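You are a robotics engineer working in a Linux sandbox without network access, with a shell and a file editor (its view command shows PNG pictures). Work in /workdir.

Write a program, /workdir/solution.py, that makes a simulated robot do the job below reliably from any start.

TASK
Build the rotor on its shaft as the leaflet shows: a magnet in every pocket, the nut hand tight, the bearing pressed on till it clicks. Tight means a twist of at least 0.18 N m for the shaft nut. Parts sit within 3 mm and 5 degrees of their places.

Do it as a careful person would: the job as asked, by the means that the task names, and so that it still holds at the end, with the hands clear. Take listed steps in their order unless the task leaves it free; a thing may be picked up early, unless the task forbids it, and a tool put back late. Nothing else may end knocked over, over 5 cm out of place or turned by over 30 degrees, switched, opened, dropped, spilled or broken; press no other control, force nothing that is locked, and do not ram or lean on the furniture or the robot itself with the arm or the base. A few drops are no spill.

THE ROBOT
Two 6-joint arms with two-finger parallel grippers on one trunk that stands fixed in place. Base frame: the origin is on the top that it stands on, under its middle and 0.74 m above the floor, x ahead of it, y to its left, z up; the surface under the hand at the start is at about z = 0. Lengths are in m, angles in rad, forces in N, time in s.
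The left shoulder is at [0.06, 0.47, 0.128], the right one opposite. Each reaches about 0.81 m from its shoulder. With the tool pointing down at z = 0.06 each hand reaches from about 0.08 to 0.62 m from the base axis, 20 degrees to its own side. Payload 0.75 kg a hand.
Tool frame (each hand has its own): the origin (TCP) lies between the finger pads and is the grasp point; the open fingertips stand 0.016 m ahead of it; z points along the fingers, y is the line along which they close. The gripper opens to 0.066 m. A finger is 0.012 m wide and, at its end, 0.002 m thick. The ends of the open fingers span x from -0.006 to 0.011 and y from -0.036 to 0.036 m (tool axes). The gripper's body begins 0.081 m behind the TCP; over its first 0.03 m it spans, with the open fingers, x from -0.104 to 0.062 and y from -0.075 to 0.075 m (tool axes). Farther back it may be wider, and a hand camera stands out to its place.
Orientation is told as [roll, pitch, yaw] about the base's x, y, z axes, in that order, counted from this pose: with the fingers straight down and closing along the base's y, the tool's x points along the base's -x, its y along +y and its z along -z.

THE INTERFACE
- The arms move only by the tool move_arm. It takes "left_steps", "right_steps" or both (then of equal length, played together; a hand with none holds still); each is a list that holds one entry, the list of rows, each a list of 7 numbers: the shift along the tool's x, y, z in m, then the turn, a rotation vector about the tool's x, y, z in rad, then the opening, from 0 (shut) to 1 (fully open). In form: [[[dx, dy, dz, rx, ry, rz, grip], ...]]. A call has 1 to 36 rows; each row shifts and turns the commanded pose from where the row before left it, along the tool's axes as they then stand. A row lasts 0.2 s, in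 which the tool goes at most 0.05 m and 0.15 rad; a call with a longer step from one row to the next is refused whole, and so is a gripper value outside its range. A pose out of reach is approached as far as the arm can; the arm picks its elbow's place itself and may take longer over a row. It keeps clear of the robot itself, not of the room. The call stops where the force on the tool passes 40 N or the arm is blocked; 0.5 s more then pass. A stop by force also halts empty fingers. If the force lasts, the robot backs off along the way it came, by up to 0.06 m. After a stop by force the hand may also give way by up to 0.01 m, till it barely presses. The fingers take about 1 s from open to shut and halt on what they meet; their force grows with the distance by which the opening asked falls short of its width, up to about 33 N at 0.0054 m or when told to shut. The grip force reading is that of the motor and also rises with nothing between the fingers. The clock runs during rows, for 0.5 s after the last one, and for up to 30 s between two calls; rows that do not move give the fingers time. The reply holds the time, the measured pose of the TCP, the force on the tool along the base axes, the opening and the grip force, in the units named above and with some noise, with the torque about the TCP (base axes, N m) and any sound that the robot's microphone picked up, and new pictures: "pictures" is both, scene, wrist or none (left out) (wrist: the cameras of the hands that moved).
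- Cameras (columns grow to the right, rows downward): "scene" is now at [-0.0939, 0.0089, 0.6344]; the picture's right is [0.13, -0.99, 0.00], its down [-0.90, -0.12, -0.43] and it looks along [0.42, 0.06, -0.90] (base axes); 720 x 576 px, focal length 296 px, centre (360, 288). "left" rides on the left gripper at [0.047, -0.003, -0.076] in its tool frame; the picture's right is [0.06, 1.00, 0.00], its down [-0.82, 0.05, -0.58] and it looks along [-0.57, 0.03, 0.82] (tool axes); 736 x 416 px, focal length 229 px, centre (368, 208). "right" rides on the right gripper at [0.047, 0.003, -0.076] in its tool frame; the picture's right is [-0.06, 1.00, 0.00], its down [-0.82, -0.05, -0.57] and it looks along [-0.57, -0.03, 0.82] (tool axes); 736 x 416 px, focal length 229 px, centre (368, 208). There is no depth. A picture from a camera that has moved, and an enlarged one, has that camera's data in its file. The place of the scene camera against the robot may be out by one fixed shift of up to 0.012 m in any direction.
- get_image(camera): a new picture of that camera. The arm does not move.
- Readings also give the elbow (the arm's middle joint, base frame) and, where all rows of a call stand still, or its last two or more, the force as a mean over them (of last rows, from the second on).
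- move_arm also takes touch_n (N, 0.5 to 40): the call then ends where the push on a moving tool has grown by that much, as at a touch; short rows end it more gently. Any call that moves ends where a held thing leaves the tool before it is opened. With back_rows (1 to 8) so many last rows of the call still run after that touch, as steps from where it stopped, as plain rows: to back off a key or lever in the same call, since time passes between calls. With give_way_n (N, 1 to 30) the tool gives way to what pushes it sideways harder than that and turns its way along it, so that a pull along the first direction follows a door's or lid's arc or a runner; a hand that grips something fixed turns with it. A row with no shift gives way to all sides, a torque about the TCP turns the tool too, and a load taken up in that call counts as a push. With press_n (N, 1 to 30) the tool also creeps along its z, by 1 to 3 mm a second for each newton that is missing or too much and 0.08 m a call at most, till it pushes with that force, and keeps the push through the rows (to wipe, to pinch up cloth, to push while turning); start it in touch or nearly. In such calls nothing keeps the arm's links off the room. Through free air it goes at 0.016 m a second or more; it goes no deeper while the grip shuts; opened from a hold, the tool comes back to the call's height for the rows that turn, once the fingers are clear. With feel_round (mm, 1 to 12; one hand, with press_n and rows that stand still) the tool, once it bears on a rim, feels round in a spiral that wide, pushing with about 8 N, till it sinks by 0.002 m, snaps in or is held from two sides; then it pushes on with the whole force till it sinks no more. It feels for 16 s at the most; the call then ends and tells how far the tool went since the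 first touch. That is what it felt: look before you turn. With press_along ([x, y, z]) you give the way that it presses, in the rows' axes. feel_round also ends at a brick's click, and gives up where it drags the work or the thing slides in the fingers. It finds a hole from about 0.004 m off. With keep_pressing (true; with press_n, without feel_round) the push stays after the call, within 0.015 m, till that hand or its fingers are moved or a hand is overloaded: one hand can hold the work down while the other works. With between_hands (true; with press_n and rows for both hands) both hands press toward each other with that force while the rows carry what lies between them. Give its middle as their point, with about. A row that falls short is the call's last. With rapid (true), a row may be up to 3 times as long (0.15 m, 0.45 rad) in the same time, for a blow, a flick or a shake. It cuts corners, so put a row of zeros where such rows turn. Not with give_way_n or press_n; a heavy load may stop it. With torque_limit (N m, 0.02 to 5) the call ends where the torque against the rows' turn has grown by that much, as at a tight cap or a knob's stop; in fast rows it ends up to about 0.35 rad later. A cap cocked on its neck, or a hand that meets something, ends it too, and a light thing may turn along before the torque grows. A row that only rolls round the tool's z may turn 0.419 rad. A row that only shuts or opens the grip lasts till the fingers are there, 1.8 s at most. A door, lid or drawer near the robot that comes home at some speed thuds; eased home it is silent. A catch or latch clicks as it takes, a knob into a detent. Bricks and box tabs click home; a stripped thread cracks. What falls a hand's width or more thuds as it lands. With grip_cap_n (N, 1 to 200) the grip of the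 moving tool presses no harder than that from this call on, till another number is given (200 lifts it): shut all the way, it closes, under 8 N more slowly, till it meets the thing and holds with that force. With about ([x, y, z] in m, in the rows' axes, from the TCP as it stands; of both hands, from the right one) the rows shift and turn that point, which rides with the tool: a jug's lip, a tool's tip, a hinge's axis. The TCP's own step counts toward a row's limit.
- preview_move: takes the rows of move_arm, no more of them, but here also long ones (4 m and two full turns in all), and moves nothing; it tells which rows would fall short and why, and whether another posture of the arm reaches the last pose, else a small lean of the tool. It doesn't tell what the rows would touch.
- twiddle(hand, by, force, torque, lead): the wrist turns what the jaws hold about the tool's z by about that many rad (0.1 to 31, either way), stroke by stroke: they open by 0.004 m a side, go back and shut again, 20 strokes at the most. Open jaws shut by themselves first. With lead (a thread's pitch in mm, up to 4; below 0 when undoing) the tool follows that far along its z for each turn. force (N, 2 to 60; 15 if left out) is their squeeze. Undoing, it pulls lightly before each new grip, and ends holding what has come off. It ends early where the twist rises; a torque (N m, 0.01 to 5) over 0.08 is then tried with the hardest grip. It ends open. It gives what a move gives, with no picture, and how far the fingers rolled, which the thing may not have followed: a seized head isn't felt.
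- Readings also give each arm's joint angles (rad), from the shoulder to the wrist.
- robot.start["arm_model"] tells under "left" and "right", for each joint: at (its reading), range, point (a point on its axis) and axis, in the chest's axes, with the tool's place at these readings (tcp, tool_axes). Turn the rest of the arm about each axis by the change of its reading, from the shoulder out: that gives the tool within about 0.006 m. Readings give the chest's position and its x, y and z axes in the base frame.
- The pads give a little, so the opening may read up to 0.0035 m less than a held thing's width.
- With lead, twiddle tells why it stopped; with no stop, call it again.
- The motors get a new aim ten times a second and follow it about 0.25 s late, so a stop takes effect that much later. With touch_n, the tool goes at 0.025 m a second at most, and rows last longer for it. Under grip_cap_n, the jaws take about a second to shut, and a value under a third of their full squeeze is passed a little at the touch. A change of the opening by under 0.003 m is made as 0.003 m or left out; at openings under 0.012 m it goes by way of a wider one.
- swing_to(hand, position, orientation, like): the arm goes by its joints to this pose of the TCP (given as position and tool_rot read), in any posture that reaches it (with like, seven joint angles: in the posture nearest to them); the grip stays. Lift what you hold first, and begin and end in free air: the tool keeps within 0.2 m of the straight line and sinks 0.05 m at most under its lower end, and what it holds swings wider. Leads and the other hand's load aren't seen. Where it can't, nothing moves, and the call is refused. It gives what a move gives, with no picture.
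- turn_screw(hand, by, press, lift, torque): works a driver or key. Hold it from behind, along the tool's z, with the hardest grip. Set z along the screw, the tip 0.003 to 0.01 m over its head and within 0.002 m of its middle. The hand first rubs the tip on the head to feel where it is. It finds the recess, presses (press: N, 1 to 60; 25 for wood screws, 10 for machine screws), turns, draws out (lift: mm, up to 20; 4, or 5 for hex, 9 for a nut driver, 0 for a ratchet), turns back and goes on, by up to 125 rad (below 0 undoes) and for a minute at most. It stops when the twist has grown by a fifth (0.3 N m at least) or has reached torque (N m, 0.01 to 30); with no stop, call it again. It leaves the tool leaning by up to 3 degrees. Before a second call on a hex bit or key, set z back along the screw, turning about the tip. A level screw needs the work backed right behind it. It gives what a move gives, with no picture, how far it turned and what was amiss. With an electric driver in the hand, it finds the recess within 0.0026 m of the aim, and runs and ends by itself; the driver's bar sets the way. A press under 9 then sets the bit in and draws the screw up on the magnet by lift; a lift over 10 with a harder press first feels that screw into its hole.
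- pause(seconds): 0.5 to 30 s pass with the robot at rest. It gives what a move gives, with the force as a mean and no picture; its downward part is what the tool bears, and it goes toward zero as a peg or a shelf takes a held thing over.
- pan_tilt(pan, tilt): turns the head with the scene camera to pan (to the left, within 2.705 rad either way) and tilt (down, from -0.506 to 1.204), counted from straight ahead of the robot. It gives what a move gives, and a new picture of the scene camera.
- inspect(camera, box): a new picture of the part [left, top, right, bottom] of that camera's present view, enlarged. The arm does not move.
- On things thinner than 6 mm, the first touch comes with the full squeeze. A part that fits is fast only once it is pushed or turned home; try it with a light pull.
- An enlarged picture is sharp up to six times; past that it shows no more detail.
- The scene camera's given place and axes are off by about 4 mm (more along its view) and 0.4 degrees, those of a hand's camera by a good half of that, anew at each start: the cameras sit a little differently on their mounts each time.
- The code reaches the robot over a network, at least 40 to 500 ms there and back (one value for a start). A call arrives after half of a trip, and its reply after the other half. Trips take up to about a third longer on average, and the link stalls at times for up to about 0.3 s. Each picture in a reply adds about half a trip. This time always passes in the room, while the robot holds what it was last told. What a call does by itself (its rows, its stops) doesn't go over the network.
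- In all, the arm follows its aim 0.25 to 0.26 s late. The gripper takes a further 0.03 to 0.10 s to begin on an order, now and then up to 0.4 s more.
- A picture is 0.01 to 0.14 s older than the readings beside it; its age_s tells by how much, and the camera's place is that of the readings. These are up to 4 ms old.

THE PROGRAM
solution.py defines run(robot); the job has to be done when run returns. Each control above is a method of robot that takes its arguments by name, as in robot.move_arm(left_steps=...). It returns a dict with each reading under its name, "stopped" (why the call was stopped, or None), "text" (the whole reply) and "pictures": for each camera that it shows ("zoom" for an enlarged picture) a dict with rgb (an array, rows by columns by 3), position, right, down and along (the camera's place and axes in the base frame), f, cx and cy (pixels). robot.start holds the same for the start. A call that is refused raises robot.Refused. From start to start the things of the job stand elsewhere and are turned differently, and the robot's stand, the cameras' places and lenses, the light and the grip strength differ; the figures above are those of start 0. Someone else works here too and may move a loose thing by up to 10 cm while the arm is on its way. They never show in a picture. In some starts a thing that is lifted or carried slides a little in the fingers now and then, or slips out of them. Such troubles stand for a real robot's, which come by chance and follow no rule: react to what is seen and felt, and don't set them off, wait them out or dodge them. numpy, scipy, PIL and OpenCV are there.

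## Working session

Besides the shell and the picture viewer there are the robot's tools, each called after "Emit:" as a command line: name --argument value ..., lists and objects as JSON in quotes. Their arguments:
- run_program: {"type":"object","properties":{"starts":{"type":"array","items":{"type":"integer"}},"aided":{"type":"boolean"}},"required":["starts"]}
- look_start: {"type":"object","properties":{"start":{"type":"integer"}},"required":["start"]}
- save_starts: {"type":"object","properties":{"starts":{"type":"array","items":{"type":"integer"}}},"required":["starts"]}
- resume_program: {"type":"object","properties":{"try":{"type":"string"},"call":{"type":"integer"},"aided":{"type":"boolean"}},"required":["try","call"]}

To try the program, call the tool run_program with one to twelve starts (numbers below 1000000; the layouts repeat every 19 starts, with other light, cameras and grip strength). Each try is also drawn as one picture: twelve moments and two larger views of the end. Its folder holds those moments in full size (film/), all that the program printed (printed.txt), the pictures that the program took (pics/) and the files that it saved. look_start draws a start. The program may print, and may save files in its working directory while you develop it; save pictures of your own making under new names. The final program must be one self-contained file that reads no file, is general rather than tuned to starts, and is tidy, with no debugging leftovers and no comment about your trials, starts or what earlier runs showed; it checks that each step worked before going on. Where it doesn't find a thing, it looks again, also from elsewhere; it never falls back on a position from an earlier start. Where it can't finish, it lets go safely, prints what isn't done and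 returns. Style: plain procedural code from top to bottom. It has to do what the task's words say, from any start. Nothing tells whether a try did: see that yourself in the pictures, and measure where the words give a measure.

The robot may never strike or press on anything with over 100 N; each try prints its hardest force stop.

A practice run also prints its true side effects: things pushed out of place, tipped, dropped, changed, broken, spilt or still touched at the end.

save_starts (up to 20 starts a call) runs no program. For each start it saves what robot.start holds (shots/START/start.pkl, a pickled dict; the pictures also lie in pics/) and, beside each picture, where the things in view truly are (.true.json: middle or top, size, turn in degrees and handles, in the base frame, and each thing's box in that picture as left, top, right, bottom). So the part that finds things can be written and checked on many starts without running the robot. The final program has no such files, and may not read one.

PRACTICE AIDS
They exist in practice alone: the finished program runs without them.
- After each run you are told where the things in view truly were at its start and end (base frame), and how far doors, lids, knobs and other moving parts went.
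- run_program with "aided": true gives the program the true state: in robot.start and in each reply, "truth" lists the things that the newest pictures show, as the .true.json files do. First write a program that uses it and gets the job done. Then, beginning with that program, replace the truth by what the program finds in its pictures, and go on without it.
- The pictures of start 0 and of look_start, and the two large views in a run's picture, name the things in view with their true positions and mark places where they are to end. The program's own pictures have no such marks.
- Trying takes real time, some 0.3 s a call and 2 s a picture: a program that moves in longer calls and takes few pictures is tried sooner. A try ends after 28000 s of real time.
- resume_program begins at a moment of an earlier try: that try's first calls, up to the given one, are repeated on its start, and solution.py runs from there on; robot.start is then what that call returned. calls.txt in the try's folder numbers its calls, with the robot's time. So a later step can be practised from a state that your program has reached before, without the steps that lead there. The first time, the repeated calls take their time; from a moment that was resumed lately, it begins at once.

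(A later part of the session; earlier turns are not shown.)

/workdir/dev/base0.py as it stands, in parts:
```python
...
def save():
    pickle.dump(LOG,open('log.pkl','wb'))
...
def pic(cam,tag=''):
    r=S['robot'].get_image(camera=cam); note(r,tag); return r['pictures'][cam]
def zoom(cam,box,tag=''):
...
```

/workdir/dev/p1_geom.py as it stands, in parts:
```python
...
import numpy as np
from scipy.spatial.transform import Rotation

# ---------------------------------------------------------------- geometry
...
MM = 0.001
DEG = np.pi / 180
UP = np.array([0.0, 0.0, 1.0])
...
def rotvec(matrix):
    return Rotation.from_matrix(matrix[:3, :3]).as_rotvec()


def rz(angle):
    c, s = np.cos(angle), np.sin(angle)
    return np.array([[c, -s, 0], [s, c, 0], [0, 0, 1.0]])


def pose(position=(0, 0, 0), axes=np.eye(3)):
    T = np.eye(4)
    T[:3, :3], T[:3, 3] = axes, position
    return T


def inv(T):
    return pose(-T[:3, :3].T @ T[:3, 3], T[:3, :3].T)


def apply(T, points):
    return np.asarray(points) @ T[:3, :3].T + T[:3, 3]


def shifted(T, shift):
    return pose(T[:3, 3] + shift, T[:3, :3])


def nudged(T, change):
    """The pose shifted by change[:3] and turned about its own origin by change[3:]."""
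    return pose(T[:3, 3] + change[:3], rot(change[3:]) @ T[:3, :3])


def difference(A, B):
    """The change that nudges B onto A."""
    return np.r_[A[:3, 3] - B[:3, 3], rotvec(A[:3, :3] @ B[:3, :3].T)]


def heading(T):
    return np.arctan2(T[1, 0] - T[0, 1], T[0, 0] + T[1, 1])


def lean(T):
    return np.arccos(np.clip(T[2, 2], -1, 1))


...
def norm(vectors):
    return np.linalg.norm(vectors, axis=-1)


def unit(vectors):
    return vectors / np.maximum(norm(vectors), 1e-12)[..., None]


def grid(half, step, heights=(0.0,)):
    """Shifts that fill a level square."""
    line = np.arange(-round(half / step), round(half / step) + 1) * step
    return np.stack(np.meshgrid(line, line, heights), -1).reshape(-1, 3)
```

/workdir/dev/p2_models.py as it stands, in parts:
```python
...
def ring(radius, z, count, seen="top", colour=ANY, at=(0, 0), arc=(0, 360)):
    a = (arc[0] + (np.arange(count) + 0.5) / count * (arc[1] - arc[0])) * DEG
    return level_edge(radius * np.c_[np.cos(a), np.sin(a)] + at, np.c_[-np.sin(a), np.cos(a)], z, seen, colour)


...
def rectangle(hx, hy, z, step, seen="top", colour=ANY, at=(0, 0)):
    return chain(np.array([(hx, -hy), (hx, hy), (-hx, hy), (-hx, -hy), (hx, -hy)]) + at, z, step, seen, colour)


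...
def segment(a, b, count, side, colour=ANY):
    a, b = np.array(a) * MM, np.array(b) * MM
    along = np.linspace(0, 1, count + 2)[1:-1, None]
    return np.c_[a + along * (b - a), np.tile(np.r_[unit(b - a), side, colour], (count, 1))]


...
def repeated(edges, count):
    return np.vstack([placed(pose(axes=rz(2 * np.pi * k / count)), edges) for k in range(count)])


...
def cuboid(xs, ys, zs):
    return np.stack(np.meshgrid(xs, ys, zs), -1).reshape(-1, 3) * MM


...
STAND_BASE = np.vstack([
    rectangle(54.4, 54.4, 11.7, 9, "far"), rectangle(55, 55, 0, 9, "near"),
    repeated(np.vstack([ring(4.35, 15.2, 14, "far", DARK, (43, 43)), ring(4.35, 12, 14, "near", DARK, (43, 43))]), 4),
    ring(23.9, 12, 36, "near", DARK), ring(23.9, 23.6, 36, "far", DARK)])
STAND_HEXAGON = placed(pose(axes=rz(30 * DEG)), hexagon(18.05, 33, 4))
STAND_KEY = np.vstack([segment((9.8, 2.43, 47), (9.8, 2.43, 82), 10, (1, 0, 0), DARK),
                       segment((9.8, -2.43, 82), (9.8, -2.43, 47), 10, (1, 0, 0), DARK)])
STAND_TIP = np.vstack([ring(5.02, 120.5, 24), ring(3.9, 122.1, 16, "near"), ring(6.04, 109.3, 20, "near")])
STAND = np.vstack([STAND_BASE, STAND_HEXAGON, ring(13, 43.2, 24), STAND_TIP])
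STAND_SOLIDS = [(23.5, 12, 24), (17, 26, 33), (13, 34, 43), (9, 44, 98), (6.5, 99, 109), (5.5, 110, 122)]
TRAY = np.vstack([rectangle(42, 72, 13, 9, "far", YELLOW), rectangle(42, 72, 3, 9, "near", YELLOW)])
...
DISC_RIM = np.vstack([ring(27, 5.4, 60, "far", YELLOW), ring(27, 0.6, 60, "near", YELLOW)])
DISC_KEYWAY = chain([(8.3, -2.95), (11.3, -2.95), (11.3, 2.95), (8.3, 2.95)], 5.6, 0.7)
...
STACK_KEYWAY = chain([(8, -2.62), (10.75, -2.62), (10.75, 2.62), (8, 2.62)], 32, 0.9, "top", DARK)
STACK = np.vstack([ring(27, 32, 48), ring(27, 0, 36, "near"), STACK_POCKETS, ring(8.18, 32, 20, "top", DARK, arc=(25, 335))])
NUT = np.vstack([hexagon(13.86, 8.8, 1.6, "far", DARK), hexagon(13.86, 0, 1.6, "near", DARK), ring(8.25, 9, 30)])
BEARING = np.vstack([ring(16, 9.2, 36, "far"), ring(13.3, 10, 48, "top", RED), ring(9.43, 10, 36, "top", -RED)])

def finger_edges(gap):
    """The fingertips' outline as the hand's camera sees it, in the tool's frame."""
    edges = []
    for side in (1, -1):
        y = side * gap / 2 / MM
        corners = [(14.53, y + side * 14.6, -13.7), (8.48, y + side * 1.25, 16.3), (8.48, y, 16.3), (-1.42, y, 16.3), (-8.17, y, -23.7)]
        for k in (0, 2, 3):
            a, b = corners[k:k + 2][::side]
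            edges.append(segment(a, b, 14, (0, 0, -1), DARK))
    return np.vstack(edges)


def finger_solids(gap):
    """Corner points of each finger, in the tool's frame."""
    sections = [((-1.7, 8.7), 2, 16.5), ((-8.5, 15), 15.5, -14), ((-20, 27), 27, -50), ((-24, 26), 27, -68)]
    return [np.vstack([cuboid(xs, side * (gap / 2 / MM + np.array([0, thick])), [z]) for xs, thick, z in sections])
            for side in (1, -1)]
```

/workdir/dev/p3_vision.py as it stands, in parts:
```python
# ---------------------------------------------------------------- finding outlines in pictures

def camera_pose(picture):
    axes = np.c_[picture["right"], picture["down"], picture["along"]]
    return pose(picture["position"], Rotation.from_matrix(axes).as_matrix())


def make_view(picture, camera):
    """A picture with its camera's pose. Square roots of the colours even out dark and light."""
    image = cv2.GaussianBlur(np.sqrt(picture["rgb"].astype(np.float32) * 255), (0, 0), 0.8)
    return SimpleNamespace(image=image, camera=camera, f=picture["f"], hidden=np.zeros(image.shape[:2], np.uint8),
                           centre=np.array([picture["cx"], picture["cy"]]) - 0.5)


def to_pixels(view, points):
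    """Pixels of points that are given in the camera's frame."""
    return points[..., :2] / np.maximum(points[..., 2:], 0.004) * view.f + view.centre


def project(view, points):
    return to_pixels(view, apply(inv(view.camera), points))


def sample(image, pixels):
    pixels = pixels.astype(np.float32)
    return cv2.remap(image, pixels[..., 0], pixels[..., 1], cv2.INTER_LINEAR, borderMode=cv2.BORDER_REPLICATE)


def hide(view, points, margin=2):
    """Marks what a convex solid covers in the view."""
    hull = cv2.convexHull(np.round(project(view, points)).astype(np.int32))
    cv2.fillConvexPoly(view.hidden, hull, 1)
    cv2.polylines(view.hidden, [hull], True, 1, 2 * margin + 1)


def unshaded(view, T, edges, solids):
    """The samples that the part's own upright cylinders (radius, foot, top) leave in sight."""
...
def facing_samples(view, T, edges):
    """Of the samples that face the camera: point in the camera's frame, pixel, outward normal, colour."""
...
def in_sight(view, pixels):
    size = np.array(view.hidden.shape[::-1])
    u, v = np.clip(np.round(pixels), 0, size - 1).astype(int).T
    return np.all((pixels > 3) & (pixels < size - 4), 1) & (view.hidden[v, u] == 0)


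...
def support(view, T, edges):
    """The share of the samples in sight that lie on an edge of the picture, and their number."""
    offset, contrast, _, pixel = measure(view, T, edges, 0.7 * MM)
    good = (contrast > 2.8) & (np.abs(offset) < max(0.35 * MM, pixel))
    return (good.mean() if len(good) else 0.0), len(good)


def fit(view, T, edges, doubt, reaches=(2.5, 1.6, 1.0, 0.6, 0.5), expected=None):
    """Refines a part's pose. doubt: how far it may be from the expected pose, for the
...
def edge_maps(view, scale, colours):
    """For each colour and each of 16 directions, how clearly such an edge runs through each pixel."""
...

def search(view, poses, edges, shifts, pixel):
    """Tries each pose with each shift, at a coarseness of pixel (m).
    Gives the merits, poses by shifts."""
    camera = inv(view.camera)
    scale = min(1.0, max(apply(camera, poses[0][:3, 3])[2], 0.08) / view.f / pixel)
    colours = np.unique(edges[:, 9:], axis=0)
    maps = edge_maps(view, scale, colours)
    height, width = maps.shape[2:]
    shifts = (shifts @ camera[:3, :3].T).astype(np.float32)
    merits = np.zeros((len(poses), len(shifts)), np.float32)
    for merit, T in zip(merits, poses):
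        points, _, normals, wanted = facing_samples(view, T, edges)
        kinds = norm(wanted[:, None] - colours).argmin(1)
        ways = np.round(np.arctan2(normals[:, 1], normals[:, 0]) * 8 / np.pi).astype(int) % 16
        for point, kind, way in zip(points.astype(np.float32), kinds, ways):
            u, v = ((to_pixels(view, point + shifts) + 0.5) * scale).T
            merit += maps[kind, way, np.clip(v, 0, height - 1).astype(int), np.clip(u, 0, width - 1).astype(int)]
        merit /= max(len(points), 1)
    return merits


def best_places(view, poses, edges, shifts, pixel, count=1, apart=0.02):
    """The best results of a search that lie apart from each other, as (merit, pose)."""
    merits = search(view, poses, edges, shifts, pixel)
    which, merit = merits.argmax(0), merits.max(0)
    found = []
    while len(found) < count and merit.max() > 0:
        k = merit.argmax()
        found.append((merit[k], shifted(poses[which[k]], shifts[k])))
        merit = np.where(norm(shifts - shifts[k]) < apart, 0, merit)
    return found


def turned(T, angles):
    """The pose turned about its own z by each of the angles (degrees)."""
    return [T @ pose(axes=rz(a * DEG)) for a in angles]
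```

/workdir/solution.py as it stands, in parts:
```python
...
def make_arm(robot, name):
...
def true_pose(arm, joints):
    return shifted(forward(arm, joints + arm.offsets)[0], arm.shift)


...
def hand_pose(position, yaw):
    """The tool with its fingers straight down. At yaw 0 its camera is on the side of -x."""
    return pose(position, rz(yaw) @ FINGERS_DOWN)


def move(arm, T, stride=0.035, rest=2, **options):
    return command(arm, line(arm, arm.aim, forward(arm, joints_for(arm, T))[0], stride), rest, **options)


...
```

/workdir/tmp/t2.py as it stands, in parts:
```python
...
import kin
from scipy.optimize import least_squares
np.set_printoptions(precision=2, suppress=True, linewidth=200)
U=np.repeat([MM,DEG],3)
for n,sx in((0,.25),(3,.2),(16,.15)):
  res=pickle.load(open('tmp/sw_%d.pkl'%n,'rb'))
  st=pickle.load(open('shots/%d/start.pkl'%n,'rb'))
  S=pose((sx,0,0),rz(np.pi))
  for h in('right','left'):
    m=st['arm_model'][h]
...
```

View /workdir/tmp/m.png

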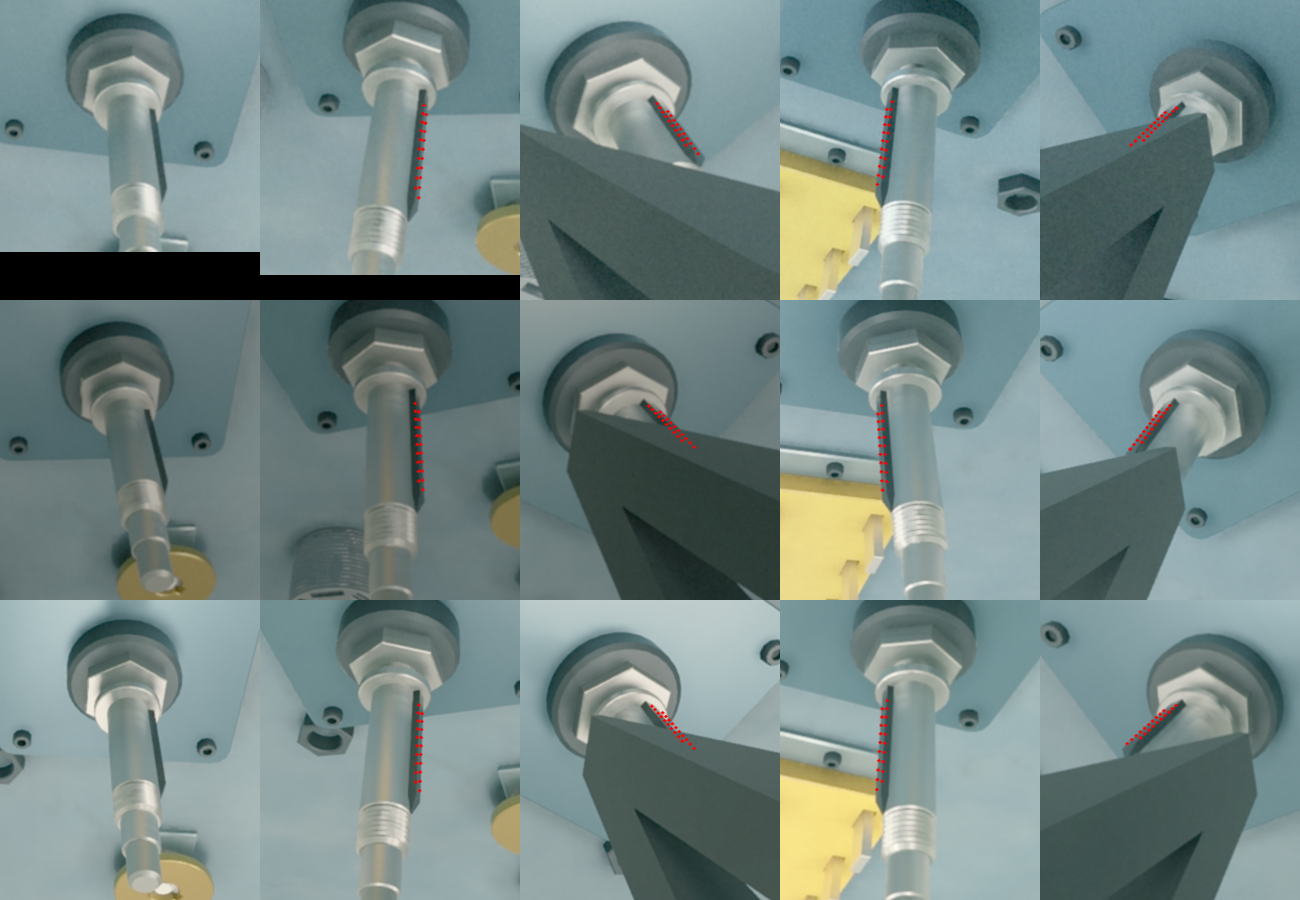

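```bash
cd /workdir; python3 - <<'E'
s=open('dev/p2_models.py').read()
a=s.index('STAND_HEXAGON ='); b=s.index('STAND_TIP =')
s=s[:a]+s[b:]
s=s.replace("np.vstack([STAND_BASE, STAND_HEXAGON, ring(13, 43.2, 24), STAND_TIP])","np.vstack([STAND_BASE, ring(13, 43.2, 24), STAND_TIP])")
s=s.replace('''

def finger_edges(gap):''','''
MAGNET = np.vstack([
    rectangle(2.4, 8.4, 31.9, 1.2),
    repeated(np.vstack([segment((2.4, 8.4, 0), (2.4, 8.4, 32), 20, (1, 0.3, 0)), segment((2.4, -8.4, 0), (2.4, -8.4, 32), 20, (1, -0.3, 0)),
                        segment((2.4, -8.4, 0.1), (2.4, 8.4, 0.1), 14, (1, 0, 0))]), 2)])


def finger_edges(gap):''')
s+='''def kind(name, outline, period, radius, height, width, tips, pad=3.5, keyway=None, rests=(0, 12)):
    """period: the turn after which the outline repeats (degrees, 0 if round). width: across the grip.
    tips: the fingertips' height over the underside. pad: the part's place along the tool's x.
    rests: the heights on which it may lie."""
    return SimpleNamespace(name=name, outline=outline, period=period, radius=radius * MM, height=height * MM, width=width * MM,
                           tips=tips * MM, pad=pad * MM, keyway=keyway, rests=np.array(rests) * MM)


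A_STAND = kind("stand", STAND_BASE, 90, 78, 122, 0, 0, rests=(0,))
A_TRAY = kind("tray", TRAY, 180, 84, 36, 0, 0, rests=(0,))
A_DISC = kind("disc", DISC_RIM, 0, 27, 6, 54, 0, keyway=DISC_KEYWAY, rests=(14, 0))
A_STACK = kind("stack", STACK, 60, 27, 32, 54, 12, keyway=STACK_KEYWAY)
A_MAGNET = kind("magnet", MAGNET, 180, 9, 32, 17, 14, rests=(4, 0))
A_NUT = kind("nut", NUT, 60, 14, 9, 24, 1.5, pad=0)
A_BEARING = kind("bearing", BEARING, 0, 16, 10, 32, 1.5)


'''
open('dev/p2_models.py','w').write(s)

s=open('dev/p3_vision.py').read()
a=s.index('def search(')
s=s[:a]+'''def best_places(view, poses, edges, shifts, pixel, count=1, apart=0.02):
    """Tries each pose with each shift, at a coarseness of pixel (m).
    Gives the best results that lie apart from each other."""
    camera = inv(view.camera)
    places = np.array([T[:3, 3] for T in poses])
    scale = min(1.0, max(np.median(apply(camera, places)[:, 2]), 0.08) / view.f / pixel)
    colours = np.unique(edges[:, 9:], axis=0)
    maps = edge_maps(view, scale, colours)
    height, width = maps.shape[2:]
    steps = (shifts @ camera[:3, :3].T).astype(np.float32)
    merits = np.zeros((len(poses), len(shifts)), np.float32)
    for merit, T in zip(merits, poses):
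        points, _, normals, wanted = facing_samples(view, T, edges)
        kinds = norm(wanted[:, None] - colours).argmin(1)
        ways = np.round(np.arctan2(normals[:, 1], normals[:, 0]) * 8 / np.pi).astype(int) % 16
        for point, kind, way in zip(points.astype(np.float32), kinds, ways):
            u, v = ((to_pixels(view, point + steps) + 0.5) * scale).T
            merit += maps[kind, way, np.clip(v, 0, height - 1).astype(int), np.clip(u, 0, width - 1).astype(int)]
        merit /= max(len(points), 1)
    found = []
    while len(found) < count and merits.max() > 0:
        i, k = np.unravel_index(merits.argmax(), merits.shape)
        found.append(shifted(poses[i], shifts[k]))
        merits[norm((places[:, None] + shifts - found[-1][:3, 3])[..., :2]) < apart] = 0
    return found


def turned(T, angles):
    """The pose turned about its own z by each of the angles (degrees)."""
    return [T @ pose(axes=rz(a * DEG)) for a in angles]


def thinned(edges, count):
    return edges[::max(1, len(edges) // count)]


def locate(view, part, centres, half, pixel, count=3):
    """Looks for a part that lies level within half of any of the centres.
    Gives (support, pose) for its likeliest places, best first."""
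    turns = np.linspace(0, part.period, int(part.period * DEG * part.radius / (2.5 * pixel)) + 1, endpoint=False)
    poses = [T for centre in centres for T in turned(pose(centre), turns)]
    found = []
    for T in best_places(view, poses, thinned(part.outline, 110), grid(half, pixel), pixel, count, 1.2 * part.radius):
        edges = unshaded(view, T, part.outline, STAND_SOLIDS if part is A_STAND else [])
        T = fit(view, T, edges, (5, 5, 2, 0.3, 0.3, 10), np.maximum(np.array([2, 1.5, 1, 0.6, 0.4]) * pixel / MM, 0.5))
        share, seen = support(view, T, edges)
        found.append((share * min(1, 2 * seen / max(1, len(facing_samples(view, T, edges)[0]))), T))
    return sorted(found, key=lambda entry: -entry[0])


'''
open('dev/p3_vision.py','w').write(s)
E
cat > dev/p5_look.py <<'E'
# ---------------------------------------------------------------- looking at the table


def scene_view(robot):
    """The table as one enlarged picture, put together from tiles."""
    whole = robot.get_image(camera="scene")["pictures"]["scene"]
    camera, size = camera_pose(whole), np.array(whole["rgb"].shape[1::-1])
    tile, pixels = size // 3, project(make_view(whole, camera), CELLS[:, None] + grid(CELL / 2, CELL / 2)).reshape(-1, 2)
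    low, high = (np.clip(end, 0, size).astype(int) for end in (pixels.min(0) - 10, pixels.max(0)))
    rgb = cv2.resize(whole["rgb"], None, fx=3, fy=3, interpolation=cv2.INTER_CUBIC)
    for u in range(low[0], high[0], tile[0]):
        for v in range(low[1], high[1], tile[1]):
            corner = np.minimum((u, v), size - tile)
            zoom = robot.inspect(camera="scene", box=[*map(int, corner), *map(int, corner + tile)])["pictures"]["zoom"]
            rgb[3 * corner[1]:3 * (corner + tile)[1], 3 * corner[0]:3 * (corner + tile)[0]] = cv2.resize(zoom["rgb"], tuple(3 * tile))
    return make_view(dict(rgb=rgb, f=3 * whole["f"], cx=3 * whole["cx"], cy=3 * whole["cy"]), camera)


def hide_sheets(view):
    """Hides the leaflet, whose drawings look like the parts, and other paper.
    Gives the points of the table that they cover."""
    points = grid(0.7, 0.004) + (0.3, 0, 0)
    side = int(np.sqrt(len(points)))
    colours = sample(view.image, project(view, points).reshape(side, side, 2))
    against_table = colours / np.median(colours.reshape(-1, 3)[norm(points - (0.15, 0, 0)) < 0.25], 0)
    warmth = against_table[..., 0] / against_table[..., 2]
    white = (against_table[..., 0] > 1.12) & (warmth > 1.1) & (warmth < 1.3) | (colours.min(-1) > 240)
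    white &= ((points[:, 0] > 0) & (points[:, 0] < 0.75) & (np.abs(points[:, 1]) < 0.6)).reshape(side, side)
    count, labels, stats, _ = cv2.connectedComponentsWithStats(white.astype(np.uint8))
    sheets = [points[labels.ravel() == k] for k in range(1, count) if stats[k, cv2.CC_STAT_AREA] > 500]
    for sheet in sheets:
        hide(view, sheet)
    return np.vstack(sheets + [points[:0]])[::7]


def find_in_scene(view, part, count=1):
    """The places of so many parts of a kind, or of fewer if they aren't all seen."""
    pixel = np.clip(part.radius / 14, 1.8 * MM, 4 * MM)
    found = locate(view, part, CELLS + part.rests[0] * UP, CELL / 2, pixel, count + 5)
    return [T for share, T in found if share > 0.55][:count]


def hand_view(arm, centre=None, radius=None):
    """The hand camera's picture, or the enlarged part of it that shows a ball round the centre."""
    camera, lens = arm.tool @ arm.mount, arm.robot.start["pictures"][arm.name]
    if centre is None:
        picture = arm.robot.get_image(camera=arm.name)["pictures"][arm.name]
    else:
        size = np.array(lens["rgb"].shape[1::-1])
        point = apply(inv(camera), centre)
        middle = point[:2] / point[2] * lens["f"] + (lens["cx"], lens["cy"])
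        half = size / size[1] * np.clip(1.2 * radius * lens["f"] / point[2], size[1] / 12, size[1] / 2.1)
        middle = np.clip(middle, half, size - half)
        picture = arm.robot.inspect(camera=arm.name, box=[*map(int, middle - half), *map(int, middle + half)])["pictures"]["zoom"]
    view = make_view(picture, camera)
    view.bare = view.hidden.copy()
    for solid in finger_solids(arm.gap):
        hide(view, apply(arm.tool, solid))
    return view


# ---------------------------------------------------------------- calibration


def measure_mount(arm):
    """Finds where the hand's camera truly sits, from its view of the fingers."""
    view = make_view(arm.robot.get_image(camera=arm.name)["pictures"][arm.name], arm.mount)
    edges = finger_edges(arm.gap)
    T = best_places(view, [pose()], edges, grid(0.009, 0.001, np.arange(-6, 7) * 0.002), 0.0008)[0]
    T = fit(view, T, edges, (5, 5, 5, 0.1, 0.1, 0.2), (2, 1.5, 1, 0.6, 0.5, 0.4))
    if support(view, T, edges)[0] < 0.8:
        return False
    arm.mount = inv(T) @ arm.mount
    return True


def sight_stand(view, stand, doubt):
    """The stand's pose as this view has it, if it is within doubt (m) of where it is expected."""
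    edges = unshaded(view, stand, STAND_BASE, STAND_SOLIDS)
    shifts = grid(doubt, 0.002, np.linspace(-0.7, 0.7, 9) * doubt)
    T = best_places(view, turned(stand, range(-12, 13, 3)), thinned(edges, 90), shifts, 0.002)[0]
    T = fit(view, T, edges, (10, 10, 10, 5, 5, 5), (5, 4, 3, 2, 1.5, 1))
    results = []
    for tilt in grid(9 * DEG, 3 * DEG):
        guess = nudged(T, np.r_[0, 0, 0, tilt])
        edges = unshaded(view, guess, STAND, STAND_SOLIDS)
        guess = fit(view, guess, edges, (10, 10, 10, 5, 5, 5), (4, 2.5, 1.5, 1, 0.6))
        results.append((*support(view, guess, edges), guess))
    share, seen, T = max(results, key=lambda entry: entry[0])
    return T if share > 0.72 and seen > 80 else None


def solve_offsets(arm, stand, sights):
    """Sets the joints' offsets so that all sights (joints, the stand in the tool's frame) agree."""
    def misses(x):
        arm.offsets, arm.shift = x[:6], x[6:]
        middle = pose((0, 0, 0.06))
        rows = [difference(true_pose(arm, joints) @ seen @ middle, stand @ middle) for joints, seen in sights]
        return np.r_[np.ravel(np.array(rows) / np.repeat([0.4 * MM, 0.2 * DEG], 3)), x[:6] / (3 * DEG), x[6:] / (8 * MM, 8 * MM, 2 * MM)]

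    misses(least_squares(misses, np.r_[arm.offsets, arm.shift], x_scale=0.01, loss="soft_l1").x)
    arm.tool = true_pose(arm, arm.joints)


def calibrate(arm, stand):
    """Looks at the stand from several sides to learn how the arm's readings are off. Gives the views."""
    towards_arm = arm.points[1, :2] - stand[:2, 3]
    beyond_reach = max(0, norm(towards_arm) - 0.55)
    sights, views, mounted = [], [], measure_mount(arm)
    for distance, height, side in [(0.06, 0.2, 0), (0.1, 0.17, 40), (0.11, 0.16, -20), (0.17, 0.11, 10), (0.09, 0.19, 20), (0.14, 0.14, -10)]:
        azimuth = np.arctan2(towards_arm[1], towards_arm[0]) - np.sign(towards_arm[1]) * side * DEG
        move(arm, hand_pose(stand[:3, 3] + rz(azimuth) @ (distance + beyond_reach, 0, height), azimuth + np.pi), rest=3)
        mounted = mounted or measure_mount(arm)
        view = hand_view(arm, stand[:3, 3] + 0.05 * UP, 0.08 if sights else 0.13)
        T = sight_stand(view, stand, 0.016 if sights else 0.05)
        if mounted and T is not None:
            sights.append((arm.joints, inv(arm.tool) @ T))
            view.camera = stand @ inv(T) @ view.camera
            views.append(view)
            solve_offsets(arm, stand, sights)
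        if len(sights) == 4:
            break
    if len(sights) < 2:
        raise Trouble("the %s hand's camera does not find the shaft's stand" % arm.name)
    return views


def face_key(stand, views):
    """The stand's pose, turned so that its x points to the key: the dark stripe on the shaft."""
    heights = np.linspace(55, 80, 12)
    shades = []
    for T in turned(stand, (0, 90, 180, 270)):
        seen = []
        for view in views:
            stripe, middle = (project(view, apply(T, cuboid([r], [0], heights))) for r in (8.6, 0))
            if unit(view.camera[:2, 3] - T[:2, 3]) @ T[:2, 0] > 0.15 and in_sight(view, stripe).all():
                seen.append(np.median(sample(view.image, stripe[None])) / np.percentile(sample(view.image, np.array([stripe, middle])), 90))
        shades.append(np.mean(seen) if seen else 0.8)
    return turned(stand, [90 * np.argmin(shades)])[0]


E
python3 - <<'E'
s=open('/workdir/dev/p1_geom.py').read()
s=s.replace("from scipy.spatial.transform import Rotation\n","from scipy.optimize import least_squares\nfrom scipy.spatial.transform import Rotation\n\n\nclass Trouble(Exception):\n    \"\"\"Something that keeps the job from being finished.\"\"\"\n\n")
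s+='''# The part of the table that is searched, in square cells.
CELL = 0.16
CELLS = np.array([(x, y, 0) for x in np.arange(-0.04, 0.5, CELL) for y in np.arange(-0.4, 0.41, CELL)])


'''
open('/workdir/dev/p1_geom.py','w').write(s)
E
cat > dev/debug.py <<'E'

# ================================================================ DEBUG
import pickle, time, functools
from PIL import Image
np.set_printoptions(precision=2, suppress=True, linewidth=220)
U = np.repeat([MM, DEG], 3)
DBG = SimpleNamespace(log=open('log.txt', 'w'), n=0, robot=None, views=[], t=0.0)
def log(*a):
    print('[%3d %5.0fs]' % (DBG.n, DBG.t), *a, file=DBG.log); DBG.log.flush()
def xyh(T):
    return None if T is None else np.r_[T[:3, 3] / MM, heading(T) / DEG, lean(T) / DEG].round(1)
class Spy:
    def __init__(s, robot):
        s._r = robot; s.start = robot.start; s.Refused = robot.Refused
    def __getattr__(s, name):
        f = getattr(s._r, name)
        def g(**kw):
            DBG.n += 1
            r = f(**kw)
            DBG.t = r.get('time_s', DBG.t); DBG.truth = r.get('truth', getattr(DBG, 'truth', None))
            extra = [l for l in r.get('text', '').split('\n') if not l.startswith(('time_s', 'left_', 'right_', 'chest', 'head', 'truth', 'left joints', 'right joints'))]
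            if name not in ('inspect', 'get_image') and (extra or r.get('stopped')): log('   >>', name, r.get('stopped'), extra)
            return r
        return g
def wrapped(name):
    def deco(w):
        f = globals()[name]
        globals()[name] = functools.wraps(f)(lambda *a, **k: w(f, *a, **k))
    return deco
@wrapped('make_view')
def _(f, picture, camera):
    v = f(picture, camera); v.n = DBG.n; v.pic = {k: picture[k] for k in ('f', 'cx', 'cy')}; v.items = []; v.arm = None
    DBG.views.append(v)
    if len(DBG.views) > 3: flush(DBG.views.pop(0))
    return v
@wrapped('hand_view')
def _(f, arm, *a, **k):
    v = f(arm, *a, **k); v.arm = dict(tool=arm.tool.copy(), gap=arm.gap, mount=arm.mount.copy(), name=arm.name); return v
@wrapped('support')
def _(f, view, T, edges):
    r = f(view, T, edges)
    if hasattr(view, 'items'): view.items.append((r, T, edges))
    return r
META = {}
def flush(v):
    best = {}
    for r, T, e in v.items:
        key = (len(e) // 30, tuple(np.round(T[:2, 3] / 0.03)))
        if key not in best or r[0] > best[key][0][0]: best[key] = (r, T, e)
    items = sorted(best.values(), key=lambda x: -x[0][0])[:12]
    META[v.n] = dict(camera=v.camera, pic=v.pic, arm=v.arm, items=[(r, T, e.astype(np.float32)) for r, T, e in items])
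    if v.image.shape[1] > 1000: Image.fromarray(np.clip(v.image ** 2 / 255, 0, 255).astype(np.uint8)).save('scene_%03d.jpg' % v.n, quality=95)
@wrapped('find_in_scene')
def _(f, view, part, *a, **k):
    t = time.process_time(); r = f(view, part, *a, **k); log('scene', part.name, [xyh(T) for T in r], '%.1fs' % (time.process_time() - t)); return r
@wrapped('locate')
def _(f, view, part, *a, **k):
    r = f(view, part, *a, **k); log('  locate', part.name, ['%.2f %s' % (s, xyh(T)[:4]) for s, T in r[:4]]); return r
@wrapped('solve_offsets')
def _(f, arm, stand, sights):
    before = difference(true_pose(arm, sights[-1][0]) @ sights[-1][1], stand) / U
    f(arm, stand, sights); log('calib', arm.name, 'miss', before, 'offsets', arm.offsets / DEG, arm.shift / MM)
@wrapped('face_key')
def _(f, stand, views):
    r = f(stand, views); log('stand', xyh(r)); return r
@wrapped('run')
def _(f, robot):
    try:
        f(Spy(robot))
    finally:
        for v in DBG.views: flush(v)
        pickle.dump(META, open('meta.pkl', 'wb'))
E
cat > dev/f2.py <<'E'
def park(arm):
    move(arm, hand_pose((0.27, np.sign(arm.points[1,1])*0.44, 0.22), 0))
def run(robot):
    arms=[make_arm(robot,n) for n in('left','right')]
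    for arm in arms: park(arm)
    robot.pan_tilt(pan=0.0,tilt=1.15)
    view=scene_view(robot)
    sheets=hide_sheets(view)
    stand=find_in_scene(view,A_STAND)[0]
    stand=pose((*stand[:2,3],0),rz(heading(stand)))
    P={p.name:find_in_scene(view,p,2 if p is A_DISC else 1) for p in (A_TRAY,A_DISC,A_STACK,A_NUT,A_BEARING)}
    log([(t['name'],t['centre']) for t in robot.start['truth']])
    views=[]
    for arm in arms:
        views+=calibrate(arm,stand)
        for p in (A_TRAY,A_DISC,A_STACK,A_NUT,A_BEARING):
            for T in P[p.name]:
                if norm(T[:2,3]-arm.points[1,:2])<0.5:
                    b=np.arctan2(*(T[:2,3]-arm.points[1,:2])[::-1])
                    move(arm,shifted(arm.tool,UP*(0.18-arm.tool[2,3])))
                    move(arm,hand_pose((*T[:2,3],0.18),0 if p is A_TRAY else b))
                    move(arm,hand_pose((*T[:2,3],0.085),0 if p is A_TRAY else b))
                    v=hand_view(arm,T[:3,3],p.radius+0.03)
                    locate(v,p,[np.r_[T[:2,3],z] for z in p.rests],0.025,max(0.001,p.radius/30))
        move(arm,shifted(arm.tool,UP*(0.18-arm.tool[2,3])))
        park(arm)
    face_key(stand,views)
    arm=arms[1]
    for z in (0.05,0.1,0.15,0.2):
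        for x in (0.14,0.1,0.06,0.03,0.0):
            step=inv(arm.aim)@hand_pose((x,0,z),np.pi)
            r=robot.preview_move(right_steps=[[[*map(float,step[:3,3]),*map(float,rotvec(step)),1.0]]])
            log(x,z)
E
cat > dev/build.sh <<'E'
#!/bin/bash
# usage: build.sh main.py [nodebug]
cd /workdir
cat dev/p[1-9]_*.py "$1" > solution.py
[ -z "$2" ] && cat dev/debug.py >> solution.py
python3 -m py_compile solution.py
E
chmod +x dev/build.sh; dev/build.sh dev/f2.py
```

```text
(no output)
```

Emit:
run_program --starts '[0,12]' --aided true

```text
start 0: the program ran to its end; ended at 103 s after 72 calls; force stops 0; side effects: none; picture: runs/009_start0/film.png
truly, at the start (base frame, m): lamination stack middle [0.351, 0.041, 0.016], turned 68.0 degrees; brass end disc middle [0.215, 0.142, 0.017], turned -120.0 degrees; brass end disc middle [0.215, 0.238, 0.017], turned -40.0 degrees; magnet blank middle [0.222, -0.14, 0.02], turned -90.0 degrees; magnet blank middle [0.222, -0.19, 0.02], turned -90.0 degrees; magnet blank middle [0.222, -0.24, 0.02], turned -90.0 degrees; magnet blank middle [0.278, -0.14, 0.02], turned -90.0 degrees; magnet blank middle [0.278, -0.19, 0.02], turned -90.0 degrees; magnet blank middle [0.278, -0.24, 0.02], turned -90.0 degrees; shaft nut middle [0.348, -0.096, 0.005], turned 174.0 degrees; rotor bearing middle [0.109, -0.245, 0.005], turned -10.0 degrees; clipboard middle [0.515, 0.46, 0.009], turned -95.0 degrees; rotor leaflet middle [0.521, 0.073, 0.133], turned -95.0 degrees
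truly, at the end (base frame, m): lamination stack middle [0.351, 0.041, 0.016], turned 68.0 degrees; brass end disc middle [0.215, 0.142, 0.017], turned -120.0 degrees; brass end disc middle [0.215, 0.238, 0.017], turned -40.0 degrees; magnet blank middle [0.222, -0.14, 0.02], turned -90.0 degrees; magnet blank middle [0.222, -0.19, 0.02], turned -90.0 degrees; magnet blank middle [0.222, -0.24, 0.02], turned -90.0 degrees; magnet blank middle [0.278, -0.14, 0.02], turned -90.0 degrees; magnet blank middle [0.278, -0.19, 0.02], turned -90.0 degrees; magnet blank middle [0.278, -0.24, 0.02], turned -90.0 degrees; shaft nut middle [0.348, -0.096, 0.005], turned 174.0 degrees; rotor bearing middle [0.109, -0.245, 0.005], turned -10.0 degrees; clipboard middle [0.515, 0.46, 0.009], turned -95.0 degrees

start 12: the program ran to its end; ended at 92 s after 76 calls; force stops 0; side effects: none; picture: runs/009_start12/film.png
truly, at the start (base frame, m): lamination stack middle [0.173, 0.155, 0.016], turned -168.0 degrees; brass end disc middle [0.065, 0.142, 0.017], turned -120.0 degrees; brass end disc middle [0.065, 0.24, 0.017], turned -40.0 degrees; magnet blank middle [0.072, -0.14, 0.02], turned -90.0 degrees; magnet blank middle [0.072, -0.19, 0.02], turned -90.0 degrees; magnet blank middle [0.072, -0.24, 0.02], turned -90.0 degrees; magnet blank middle [0.128, -0.14, 0.02], turned -90.0 degrees; magnet blank middle [0.128, -0.19, 0.02], turned -90.0 degrees; magnet blank middle [0.128, -0.24, 0.02], turned -90.0 degrees; shaft nut middle [0.002, 0.114, 0.005], turned 83.0 degrees; rotor bearing middle [0.241, -0.244, 0.005], turned -166.0 degrees; clipboard middle [0.365, 0.46, 0.009], turned -95.0 degrees
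truly, at the end (base frame, m): lamination stack middle [0.173, 0.155, 0.016], turned -168.0 degrees; brass end disc middle [0.065, 0.142, 0.017], turned -120.0 degrees; brass end disc middle [0.065, 0.24, 0.017], turned -40.0 degrees; magnet blank middle [0.072, -0.14, 0.02], turned -90.0 degrees; magnet blank middle [0.072, -0.19, 0.02], turned -90.0 degrees; magnet blank middle [0.072, -0.24, 0.02], turned -90.0 degrees; magnet blank middle [0.128, -0.14, 0.02], turned -90.0 degrees; magnet blank middle [0.128, -0.19, 0.02], turned -90.0 degrees; magnet blank middle [0.128, -0.24, 0.02], turned -90.0 degrees; shaft nut middle [0.002, 0.114, 0.005], turned 83.0 degrees; rotor bearing middle [0.241, -0.244, 0.005], turned -166.0 degrees; clipboard middle [0.365, 0.46, 0.009], turned -95.0 degrees; rotor leaflet middle [0.381, 0.015, 0.133], turned -86.0 degrees
```

```bash
cd /workdir; grep -v "lamination" runs/009_start0/log.txt | cut -c1-260 | head -42; grep -v lamination runs/009_start12/log.txt | cut -c1-260 | head -38
```

```text
[ 10     6s]   locate stand ['0.85 [243.8  -3.8   1.   -0.2]', '0.20 [ 243.6 -185.9    0.2   72.7]', '0.17 [ 65.9 424.3   0.   85.1]', '0.16 [  37.8 -430.9    0.4   21.2]']
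[ 10     6s] scene stand [array([243.8,  -3.8,   1. ,  -0.2,   0. ])] 1.3s
[ 10     6s]   locate tray ['0.88 [ 244.5 -195.1   -1.    -0.3]', '0.64 [389.7 423.8   0.2 174.7]', '0.28 [234.9 190.2   0.   -0. ]', '0.18 [112.2   0.   -1.2  89.9]']
[ 10     6s] scene tray [array([ 244.5, -195.1,   -1. ,   -0.3,    0.1])] 1.9s
[ 10     6s]   locate disc ['1.00 [211.6 236.4  12.   -0. ]', '1.00 [211.1 139.5  12.2  -0. ]', '0.74 [356.8  37.7  14.3  -0. ]', '0.28 [ 222.7 -236.9   14.4   -0. ]']
[ 10     6s] scene disc [array([211.6, 236.4,  12. ,  -0. ,   0.2]), array([211.1, 139.5,  12.2,  -0. ,   0.1])] 0.4s
[ 10     6s]   locate stack ['0.98 [345.8  36.8  -0.   37.9]', '0.36 [242.8  -1.4  -0.3  39.2]', '0.24 [193.2 223.5  -0.3   0.5]', '0.22 [193.1 125.7   0.2   2.3]']
[ 10     6s] scene stack [array([345.8,  36.8,  -0. ,  37.9,   0. ])] 3.1s
[ 10     6s]   locate nut ['1.00 [ 342.5 -100.2   -0.8   -5.4]', '0.40 [271.4  -7.8   0.2  53. ]', '0.38 [  99.5 -246.2   -0.1   10.2]', '0.35 [357.9  37.6  -0.   13.9]']
[ 10     6s] scene nut [array([ 342.5, -100.2,   -0.8,   -5.4,    0. ])] 2.1s
[ 10     6s]   locate bearing ['1.00 [ 102.4 -250.1   -2.2    0. ]', '0.28 [264.9  -4.    0.1  -0. ]', '0.27 [ 211.1 -255.3    0.     0. ]', '0.22 [ 338.5 -100.4   -0.4    0. ]']
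[ 10     6s] scene bearing [array([ 102.4, -250.1,   -2.2,    0. ,    0.1])] 1.1s
[ 13    24s] calib left miss [24.   11.42 -3.27  2.41 -3.81 -2.84] offsets [-0.33 -0.48  0.05  4.42 -0.5   2.46] [-1.79  0.5  -0.04]
[ 15    28s] calib left miss [-0.12 -1.46  0.57 -0.09  0.02 -0.01] offsets [-1.14  0.37 -1.12  4.37 -0.14  1.66] [-9.38  1.91  0.21]
[ 17    32s] calib left miss [ 0.1   0.3  -0.3   0.2  -0.06  0.06] offsets [-1.13  0.47 -1.26  4.38 -0.14  1.65] [-9.51  2.64  0.27]
[ 19    35s] calib left miss [ 0.43 -0.47  0.74  0.02 -0.    0.  ] offsets [-1.18  0.11 -0.77  4.37 -0.29  1.6 ] [-9.24  0.94  0.03]
[ 23    41s]   locate disc ['0.91 [210.2 233.8  12.8  -0. ]', '0.07 [187.1 260.7  14.    0. ]', '0.06 [232.2 259.8  -0.   -0. ]']
[ 27    47s]   locate disc ['0.93 [210.  137.8  12.6   0. ]', '0.07 [231.8 163.5   0.   -0. ]', '0.04 [190.6 163.   -0.    0. ]']
[ 32    57s] calib right miss [-18.4   23.98   7.48   5.52   5.92  -4.81] offsets [ 2.56  0.57 -0.06 -7.51  2.46 -2.35] [0.63 2.59 0.19]
[ 34    60s] calib right miss [-2.23  0.01  0.18  0.06  0.65  0.13] offsets [ 2.84  1.81 -1.85 -7.66  2.96 -2.03] [-0.24 -3.72  0.3 ]
[ 36    65s] calib right miss [ 0.18  0.71  1.52  0.05 -0.2   0.09] offsets [ 2.88  1.41 -1.2  -7.51  2.77 -1.95] [ 1.6  -2.13  0.35]
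[ 38    68s] calib right miss [ 0.93  1.33  0.25 -0.14  0.38  0.1 ] offsets [ 2.61  0.86 -0.13 -7.56  2.14 -2.17] [0.19 0.82 1.61]
[ 42    76s]   locate tray ['0.95 [ 243.3 -194.3    0.1   -0.2]']
[ 46    83s]   locate nut ['0.94 [340.7 -99.4  -2.6  53.6]', '0.15 [ 331.8 -116.8   11.6   20.4]', '0.15 [ 321.  -103.2   11.8   35. ]']
[ 50    90s]   locate bearing ['1.00 [ 102.5 -246.9   -2.8   -0. ]', '0.10 [ 102.6 -270.2   -0.     0. ]', '0.08 [ 122.9 -255.9   -0.     0. ]']
[ 52    96s] stand [243.8  -3.8   0.  179.8   0. ]
[ 53    96s]    >> preview_move None ['right hand would fall short: row 1 (row 1: joint 6 at its end (1 is at the shoulder); short by 0.199 m and 1.274 rad; another posture of the arm reaches the last pose)']
[ 53    96s] 0.14 0.05
[ 54    96s]    >> preview_move None ['right hand would fall short: row 1 (row 1: joint 6 at its end (1 is at the shoulder); short by 0.214 m and 1.326 rad; no clear posture reaches the last pose from here; it does with the tool turned by [-0.192, 0.192, 0.0] 
[ 54    96s] 0.1 0.05
[ 55    96s]    >> preview_move None ['right hand would fall short: row 1 (row 1: joint 6 at its end (1 is at the shoulder); short by 0.23 m and 1.379 rad; no clear posture reaches the last pose from here; it does with the tool turned by [0.524, 0.0, 0.0] rad 
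[ 55    96s] 0.06 0.05
[ 56    96s]    >> preview_move None ['right hand would fall short: row 1 (row 1: joint 6 at its end (1 is at the shoulder); short by 0.243 m and 1.431 rad; no clear posture reaches the last pose from here)']
[ 56    96s] 0.03 0.05
[ 57    96s]    >> preview_move None ['right hand would fall short: row 1 (row 1: joint 6 at its end (1 is at the shoulder); short by 0.256 m and 1.466 rad; no clear posture reaches the last pose from here)']
[ 57    96s] 0.0 0.05
[ 58    96s]    >> preview_move None ['right hand would fall short: row 1 (row 1: joint 6 at its end (1 is at the shoulder); short by 0.191 m and 1.274 rad; another posture of the arm reaches the last pose)']
[ 58    96s] 0.14 0.1
[ 59    96s]    >> preview_move None ['right hand would fall short: row 1 (row 1: joint 6 at its end (1 is at the shoulder); short by 0.205 m and 1.326 rad; another posture of the arm reaches the last pose)']
[ 59    96s] 0.1 0.1
[ 60    96s]    >> preview_move None ['right hand would fall short: row 1 (row 1: joint 6 at its end (1 is at the shoulder); short by 0.222 m and 1.379 rad; no clear posture reaches the last pose from here; it does with the tool turned by [0.0, 0.262, 0.0] rad
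[ 60    96s] 0.06 0.1
[ 10     5s]   locate stand ['0.88 [105.2   9.3   3.1  -0.2]', '0.25 [ 39.2 439.4   1.   77.8]', '0.22 [  55.8 -417.1   -1.    20.3]', '0.21 [ 7.   2.4 -0.6  4.5]']
[ 10     5s] scene stand [array([105.2,   9.3,   3.1,  -0.2,   0.2])] 1.3s
[ 10     5s]   locate tray ['1.00 [ 105.9 -182.3    0.9   -0.1]', '1.00 [278.5 406.9   0.1  85. ]', '0.88 [478.6 419.4   0.4 175.2]', '0.12 [-11.8  12.2   0.1 110.8]']
[ 10     5s] scene tray [array([ 105.9, -182.3,    0.9,   -0.1,    0.1])] 1.9s
[ 10     5s]   locate disc ['1.00 [ 71.8 251.4  12.4  -0. ]', '1.00 [ 71.4 152.7  13.3   0. ]', '0.86 [185.9 169.4  14.5   0. ]', '0.23 [ 119.1 -225.8   13.8   -0. ]']
[ 10     5s] scene disc [array([ 71.8, 251.4,  12.4,  -0. ,   0.1]), array([ 71.4, 152.7,  13.3,   0. ,   0. ])] 0.4s
[ 10     5s]   locate stack ['1.00 [179.1 165.3   1.   42. ]', '0.31 [103.7   9.3  -0.6   9.7]', '0.23 [ 64.2 138.   -0.6  53.3]', '0.22 [21.1  0.2  0.3 35.9]']
[ 10     5s] scene stack [array([179.1, 165.3,   1. ,  42. ,   0.1])] 3.1s
[ 10     5s]   locate nut ['0.94 [  7.2 124.5   1.   23.4]', '0.44 [120.1  18.3   0.2  23. ]', '0.40 [118.6   0.6   0.1  12.6]', '0.37 [ 243.4 -235.8    0.    32.2]']
[ 10     5s] scene nut [array([  7.2, 124.5,   1. ,  23.4,   0. ])] 2.1s
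[ 10     5s]   locate bearing ['1.00 [ 247.8 -237.5   -1.3   -0. ]', '0.25 [  6.8 123.   -0.3   0. ]', '0.24 [ 136.5 -243.6   -0.    -0. ]', '0.17 [115.3   9.9  -0.    0. ]']
[ 10     5s] scene bearing [array([ 247.8, -237.5,   -1.3,   -0. ,    0.1])] 1.1s
[ 13    21s] calib left miss [ 5.61 -3.4  -2.3   0.66 -0.88  3.77] offsets [-0.33 -0.92  0.89  0.88 -0.57 -4.15] [ 2.63  3.63 -0.11]
[ 15    24s] calib left miss [-1.33 -0.02  0.61 -0.04  0.29 -0.02] offsets [-0.18  0.2  -0.58  0.7  -0.25 -3.97] [ 2.19  9.53 -0.06]
[ 17    27s] calib left miss [ 0.43  0.08 -0.41  0.21 -0.26 -0.  ] offsets [-0.15  0.31 -0.68  0.74 -0.33 -3.94] [ 2.46 10.57  0.23]
[ 19    30s] calib left miss [ 0.16 -0.23 -0.05  0.1  -0.11  0.03] offsets [-0.21  0.25 -0.51  0.78 -0.47 -4.01] [ 2.33 10.38  0.6 ]
[ 23    36s]   locate disc ['0.89 [ 70.9 248.3  13.2  -0. ]', '0.02 [ 45.6 268.6   0.1   0. ]', '0.00 [ 46.4 226.1  14.   -0. ]']
[ 27    41s]   locate disc ['0.94 [ 71.  151.   12.5   0. ]', '0.04 [ 44.9 129.   14.1   0. ]', '0.04 [ 49.1 176.4  -0.1  -0. ]']
[ 31    47s]   locate stack ['0.98 [178.8 165.   -0.1  42. ]', '0.12 [203.5 139.2  10.8  44.1]', '0.07 [154.1 142.3  -0.   27.2]']
[ 34    52s]    >> move_arm None ["left hand out of reach, approached as far as the arm can: row 3 (row 3: the arm would meet the robot's body; short by 0.027 m and 0.0 rad)"]
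[ 35    52s]   locate nut ['0.98 [  7.7 123.6  -1.3  23.4]', '0.08 [ -7.7 114.9  11.9  15.2]', '0.07 [  9.6 106.9  -0.1   5.7]']
[ 40    62s] calib right miss [-7.23 -7.17  0.61  0.45  0.35  1.33] offsets [-0.42  1.03 -1.39 -0.37  0.76  0.91] [0.01 5.35 0.16]
[ 42    65s] calib right miss [ 0.54 -1.03 -0.45 -0.33 -0.24  0.03] offsets [-0.04  0.49 -0.7  -0.19  0.53  1.3 ] [ 3.9   7.21 -0.18]
[ 44    68s] calib right miss [-0.12  0.97  1.24  0.22 -0.01  0.04] offsets [ 0.14  0.21 -0.22 -0.12  0.4   1.49] [5.72 8.74 0.08]
[ 46    71s] calib right miss [ 0.24  0.37 -0.17 -0.21 -0.   -0.01] offsets [ 0.04  0.11  0.04 -0.11  0.15  1.39] [5.1  8.84 0.6 ]
[ 50    78s]   locate tray ['0.92 [ 104.6 -180.8    0.4   -0.3]']
[ 54    85s]   locate bearing ['0.99 [ 246.  -234.5   -4.5   -0. ]', '0.07 [ 233.9 -254.9   -0.    -0. ]', '0.05 [ 226.5 -223.9    0.1    0. ]']
[ 56    89s] stand [105.2   9.3   0.  179.8   0. ]
[ 57    89s]    >> preview_move None ['every row is in reach']
[ 57    89s] 0.14 0.05
[ 58    89s]    >> preview_move None ["right hand would fall short: row 1 (row 1: the arm would meet the robot's body; short by 0.017 m and 0.105 rad; no clear posture reaches the last pose from here; it does with the tool turned by [-0.192, 0.192, 0.0] rad ab
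[ 58    89s] 0.1 0.05
[ 59    89s]    >> preview_move None ["right hand would fall short: row 1 (row 1: the arm would meet the robot's body; short by 0.07 m and 0.419 rad; no clear posture reaches the last pose from here; it does with the tool turned by [0.524, 0.0, 0.0] rad about 
[ 59    89s] 0.06 0.05
[ 60    89s]    >> preview_move None ["right hand would fall short: row 1 (row 1: the arm would meet the robot's body; short by 0.097 m and 0.576 rad; no clear posture reaches the last pose from here)"]
[ 60    89s] 0.03 0.05
[ 61    89s]    >> preview_move None ["right hand would fall short: row 1 (row 1: the arm would meet the robot's body; short by 0.119 m and 0.681 rad; no clear posture reaches the last pose from here)"]
[ 61    89s] 0.0 0.05
```

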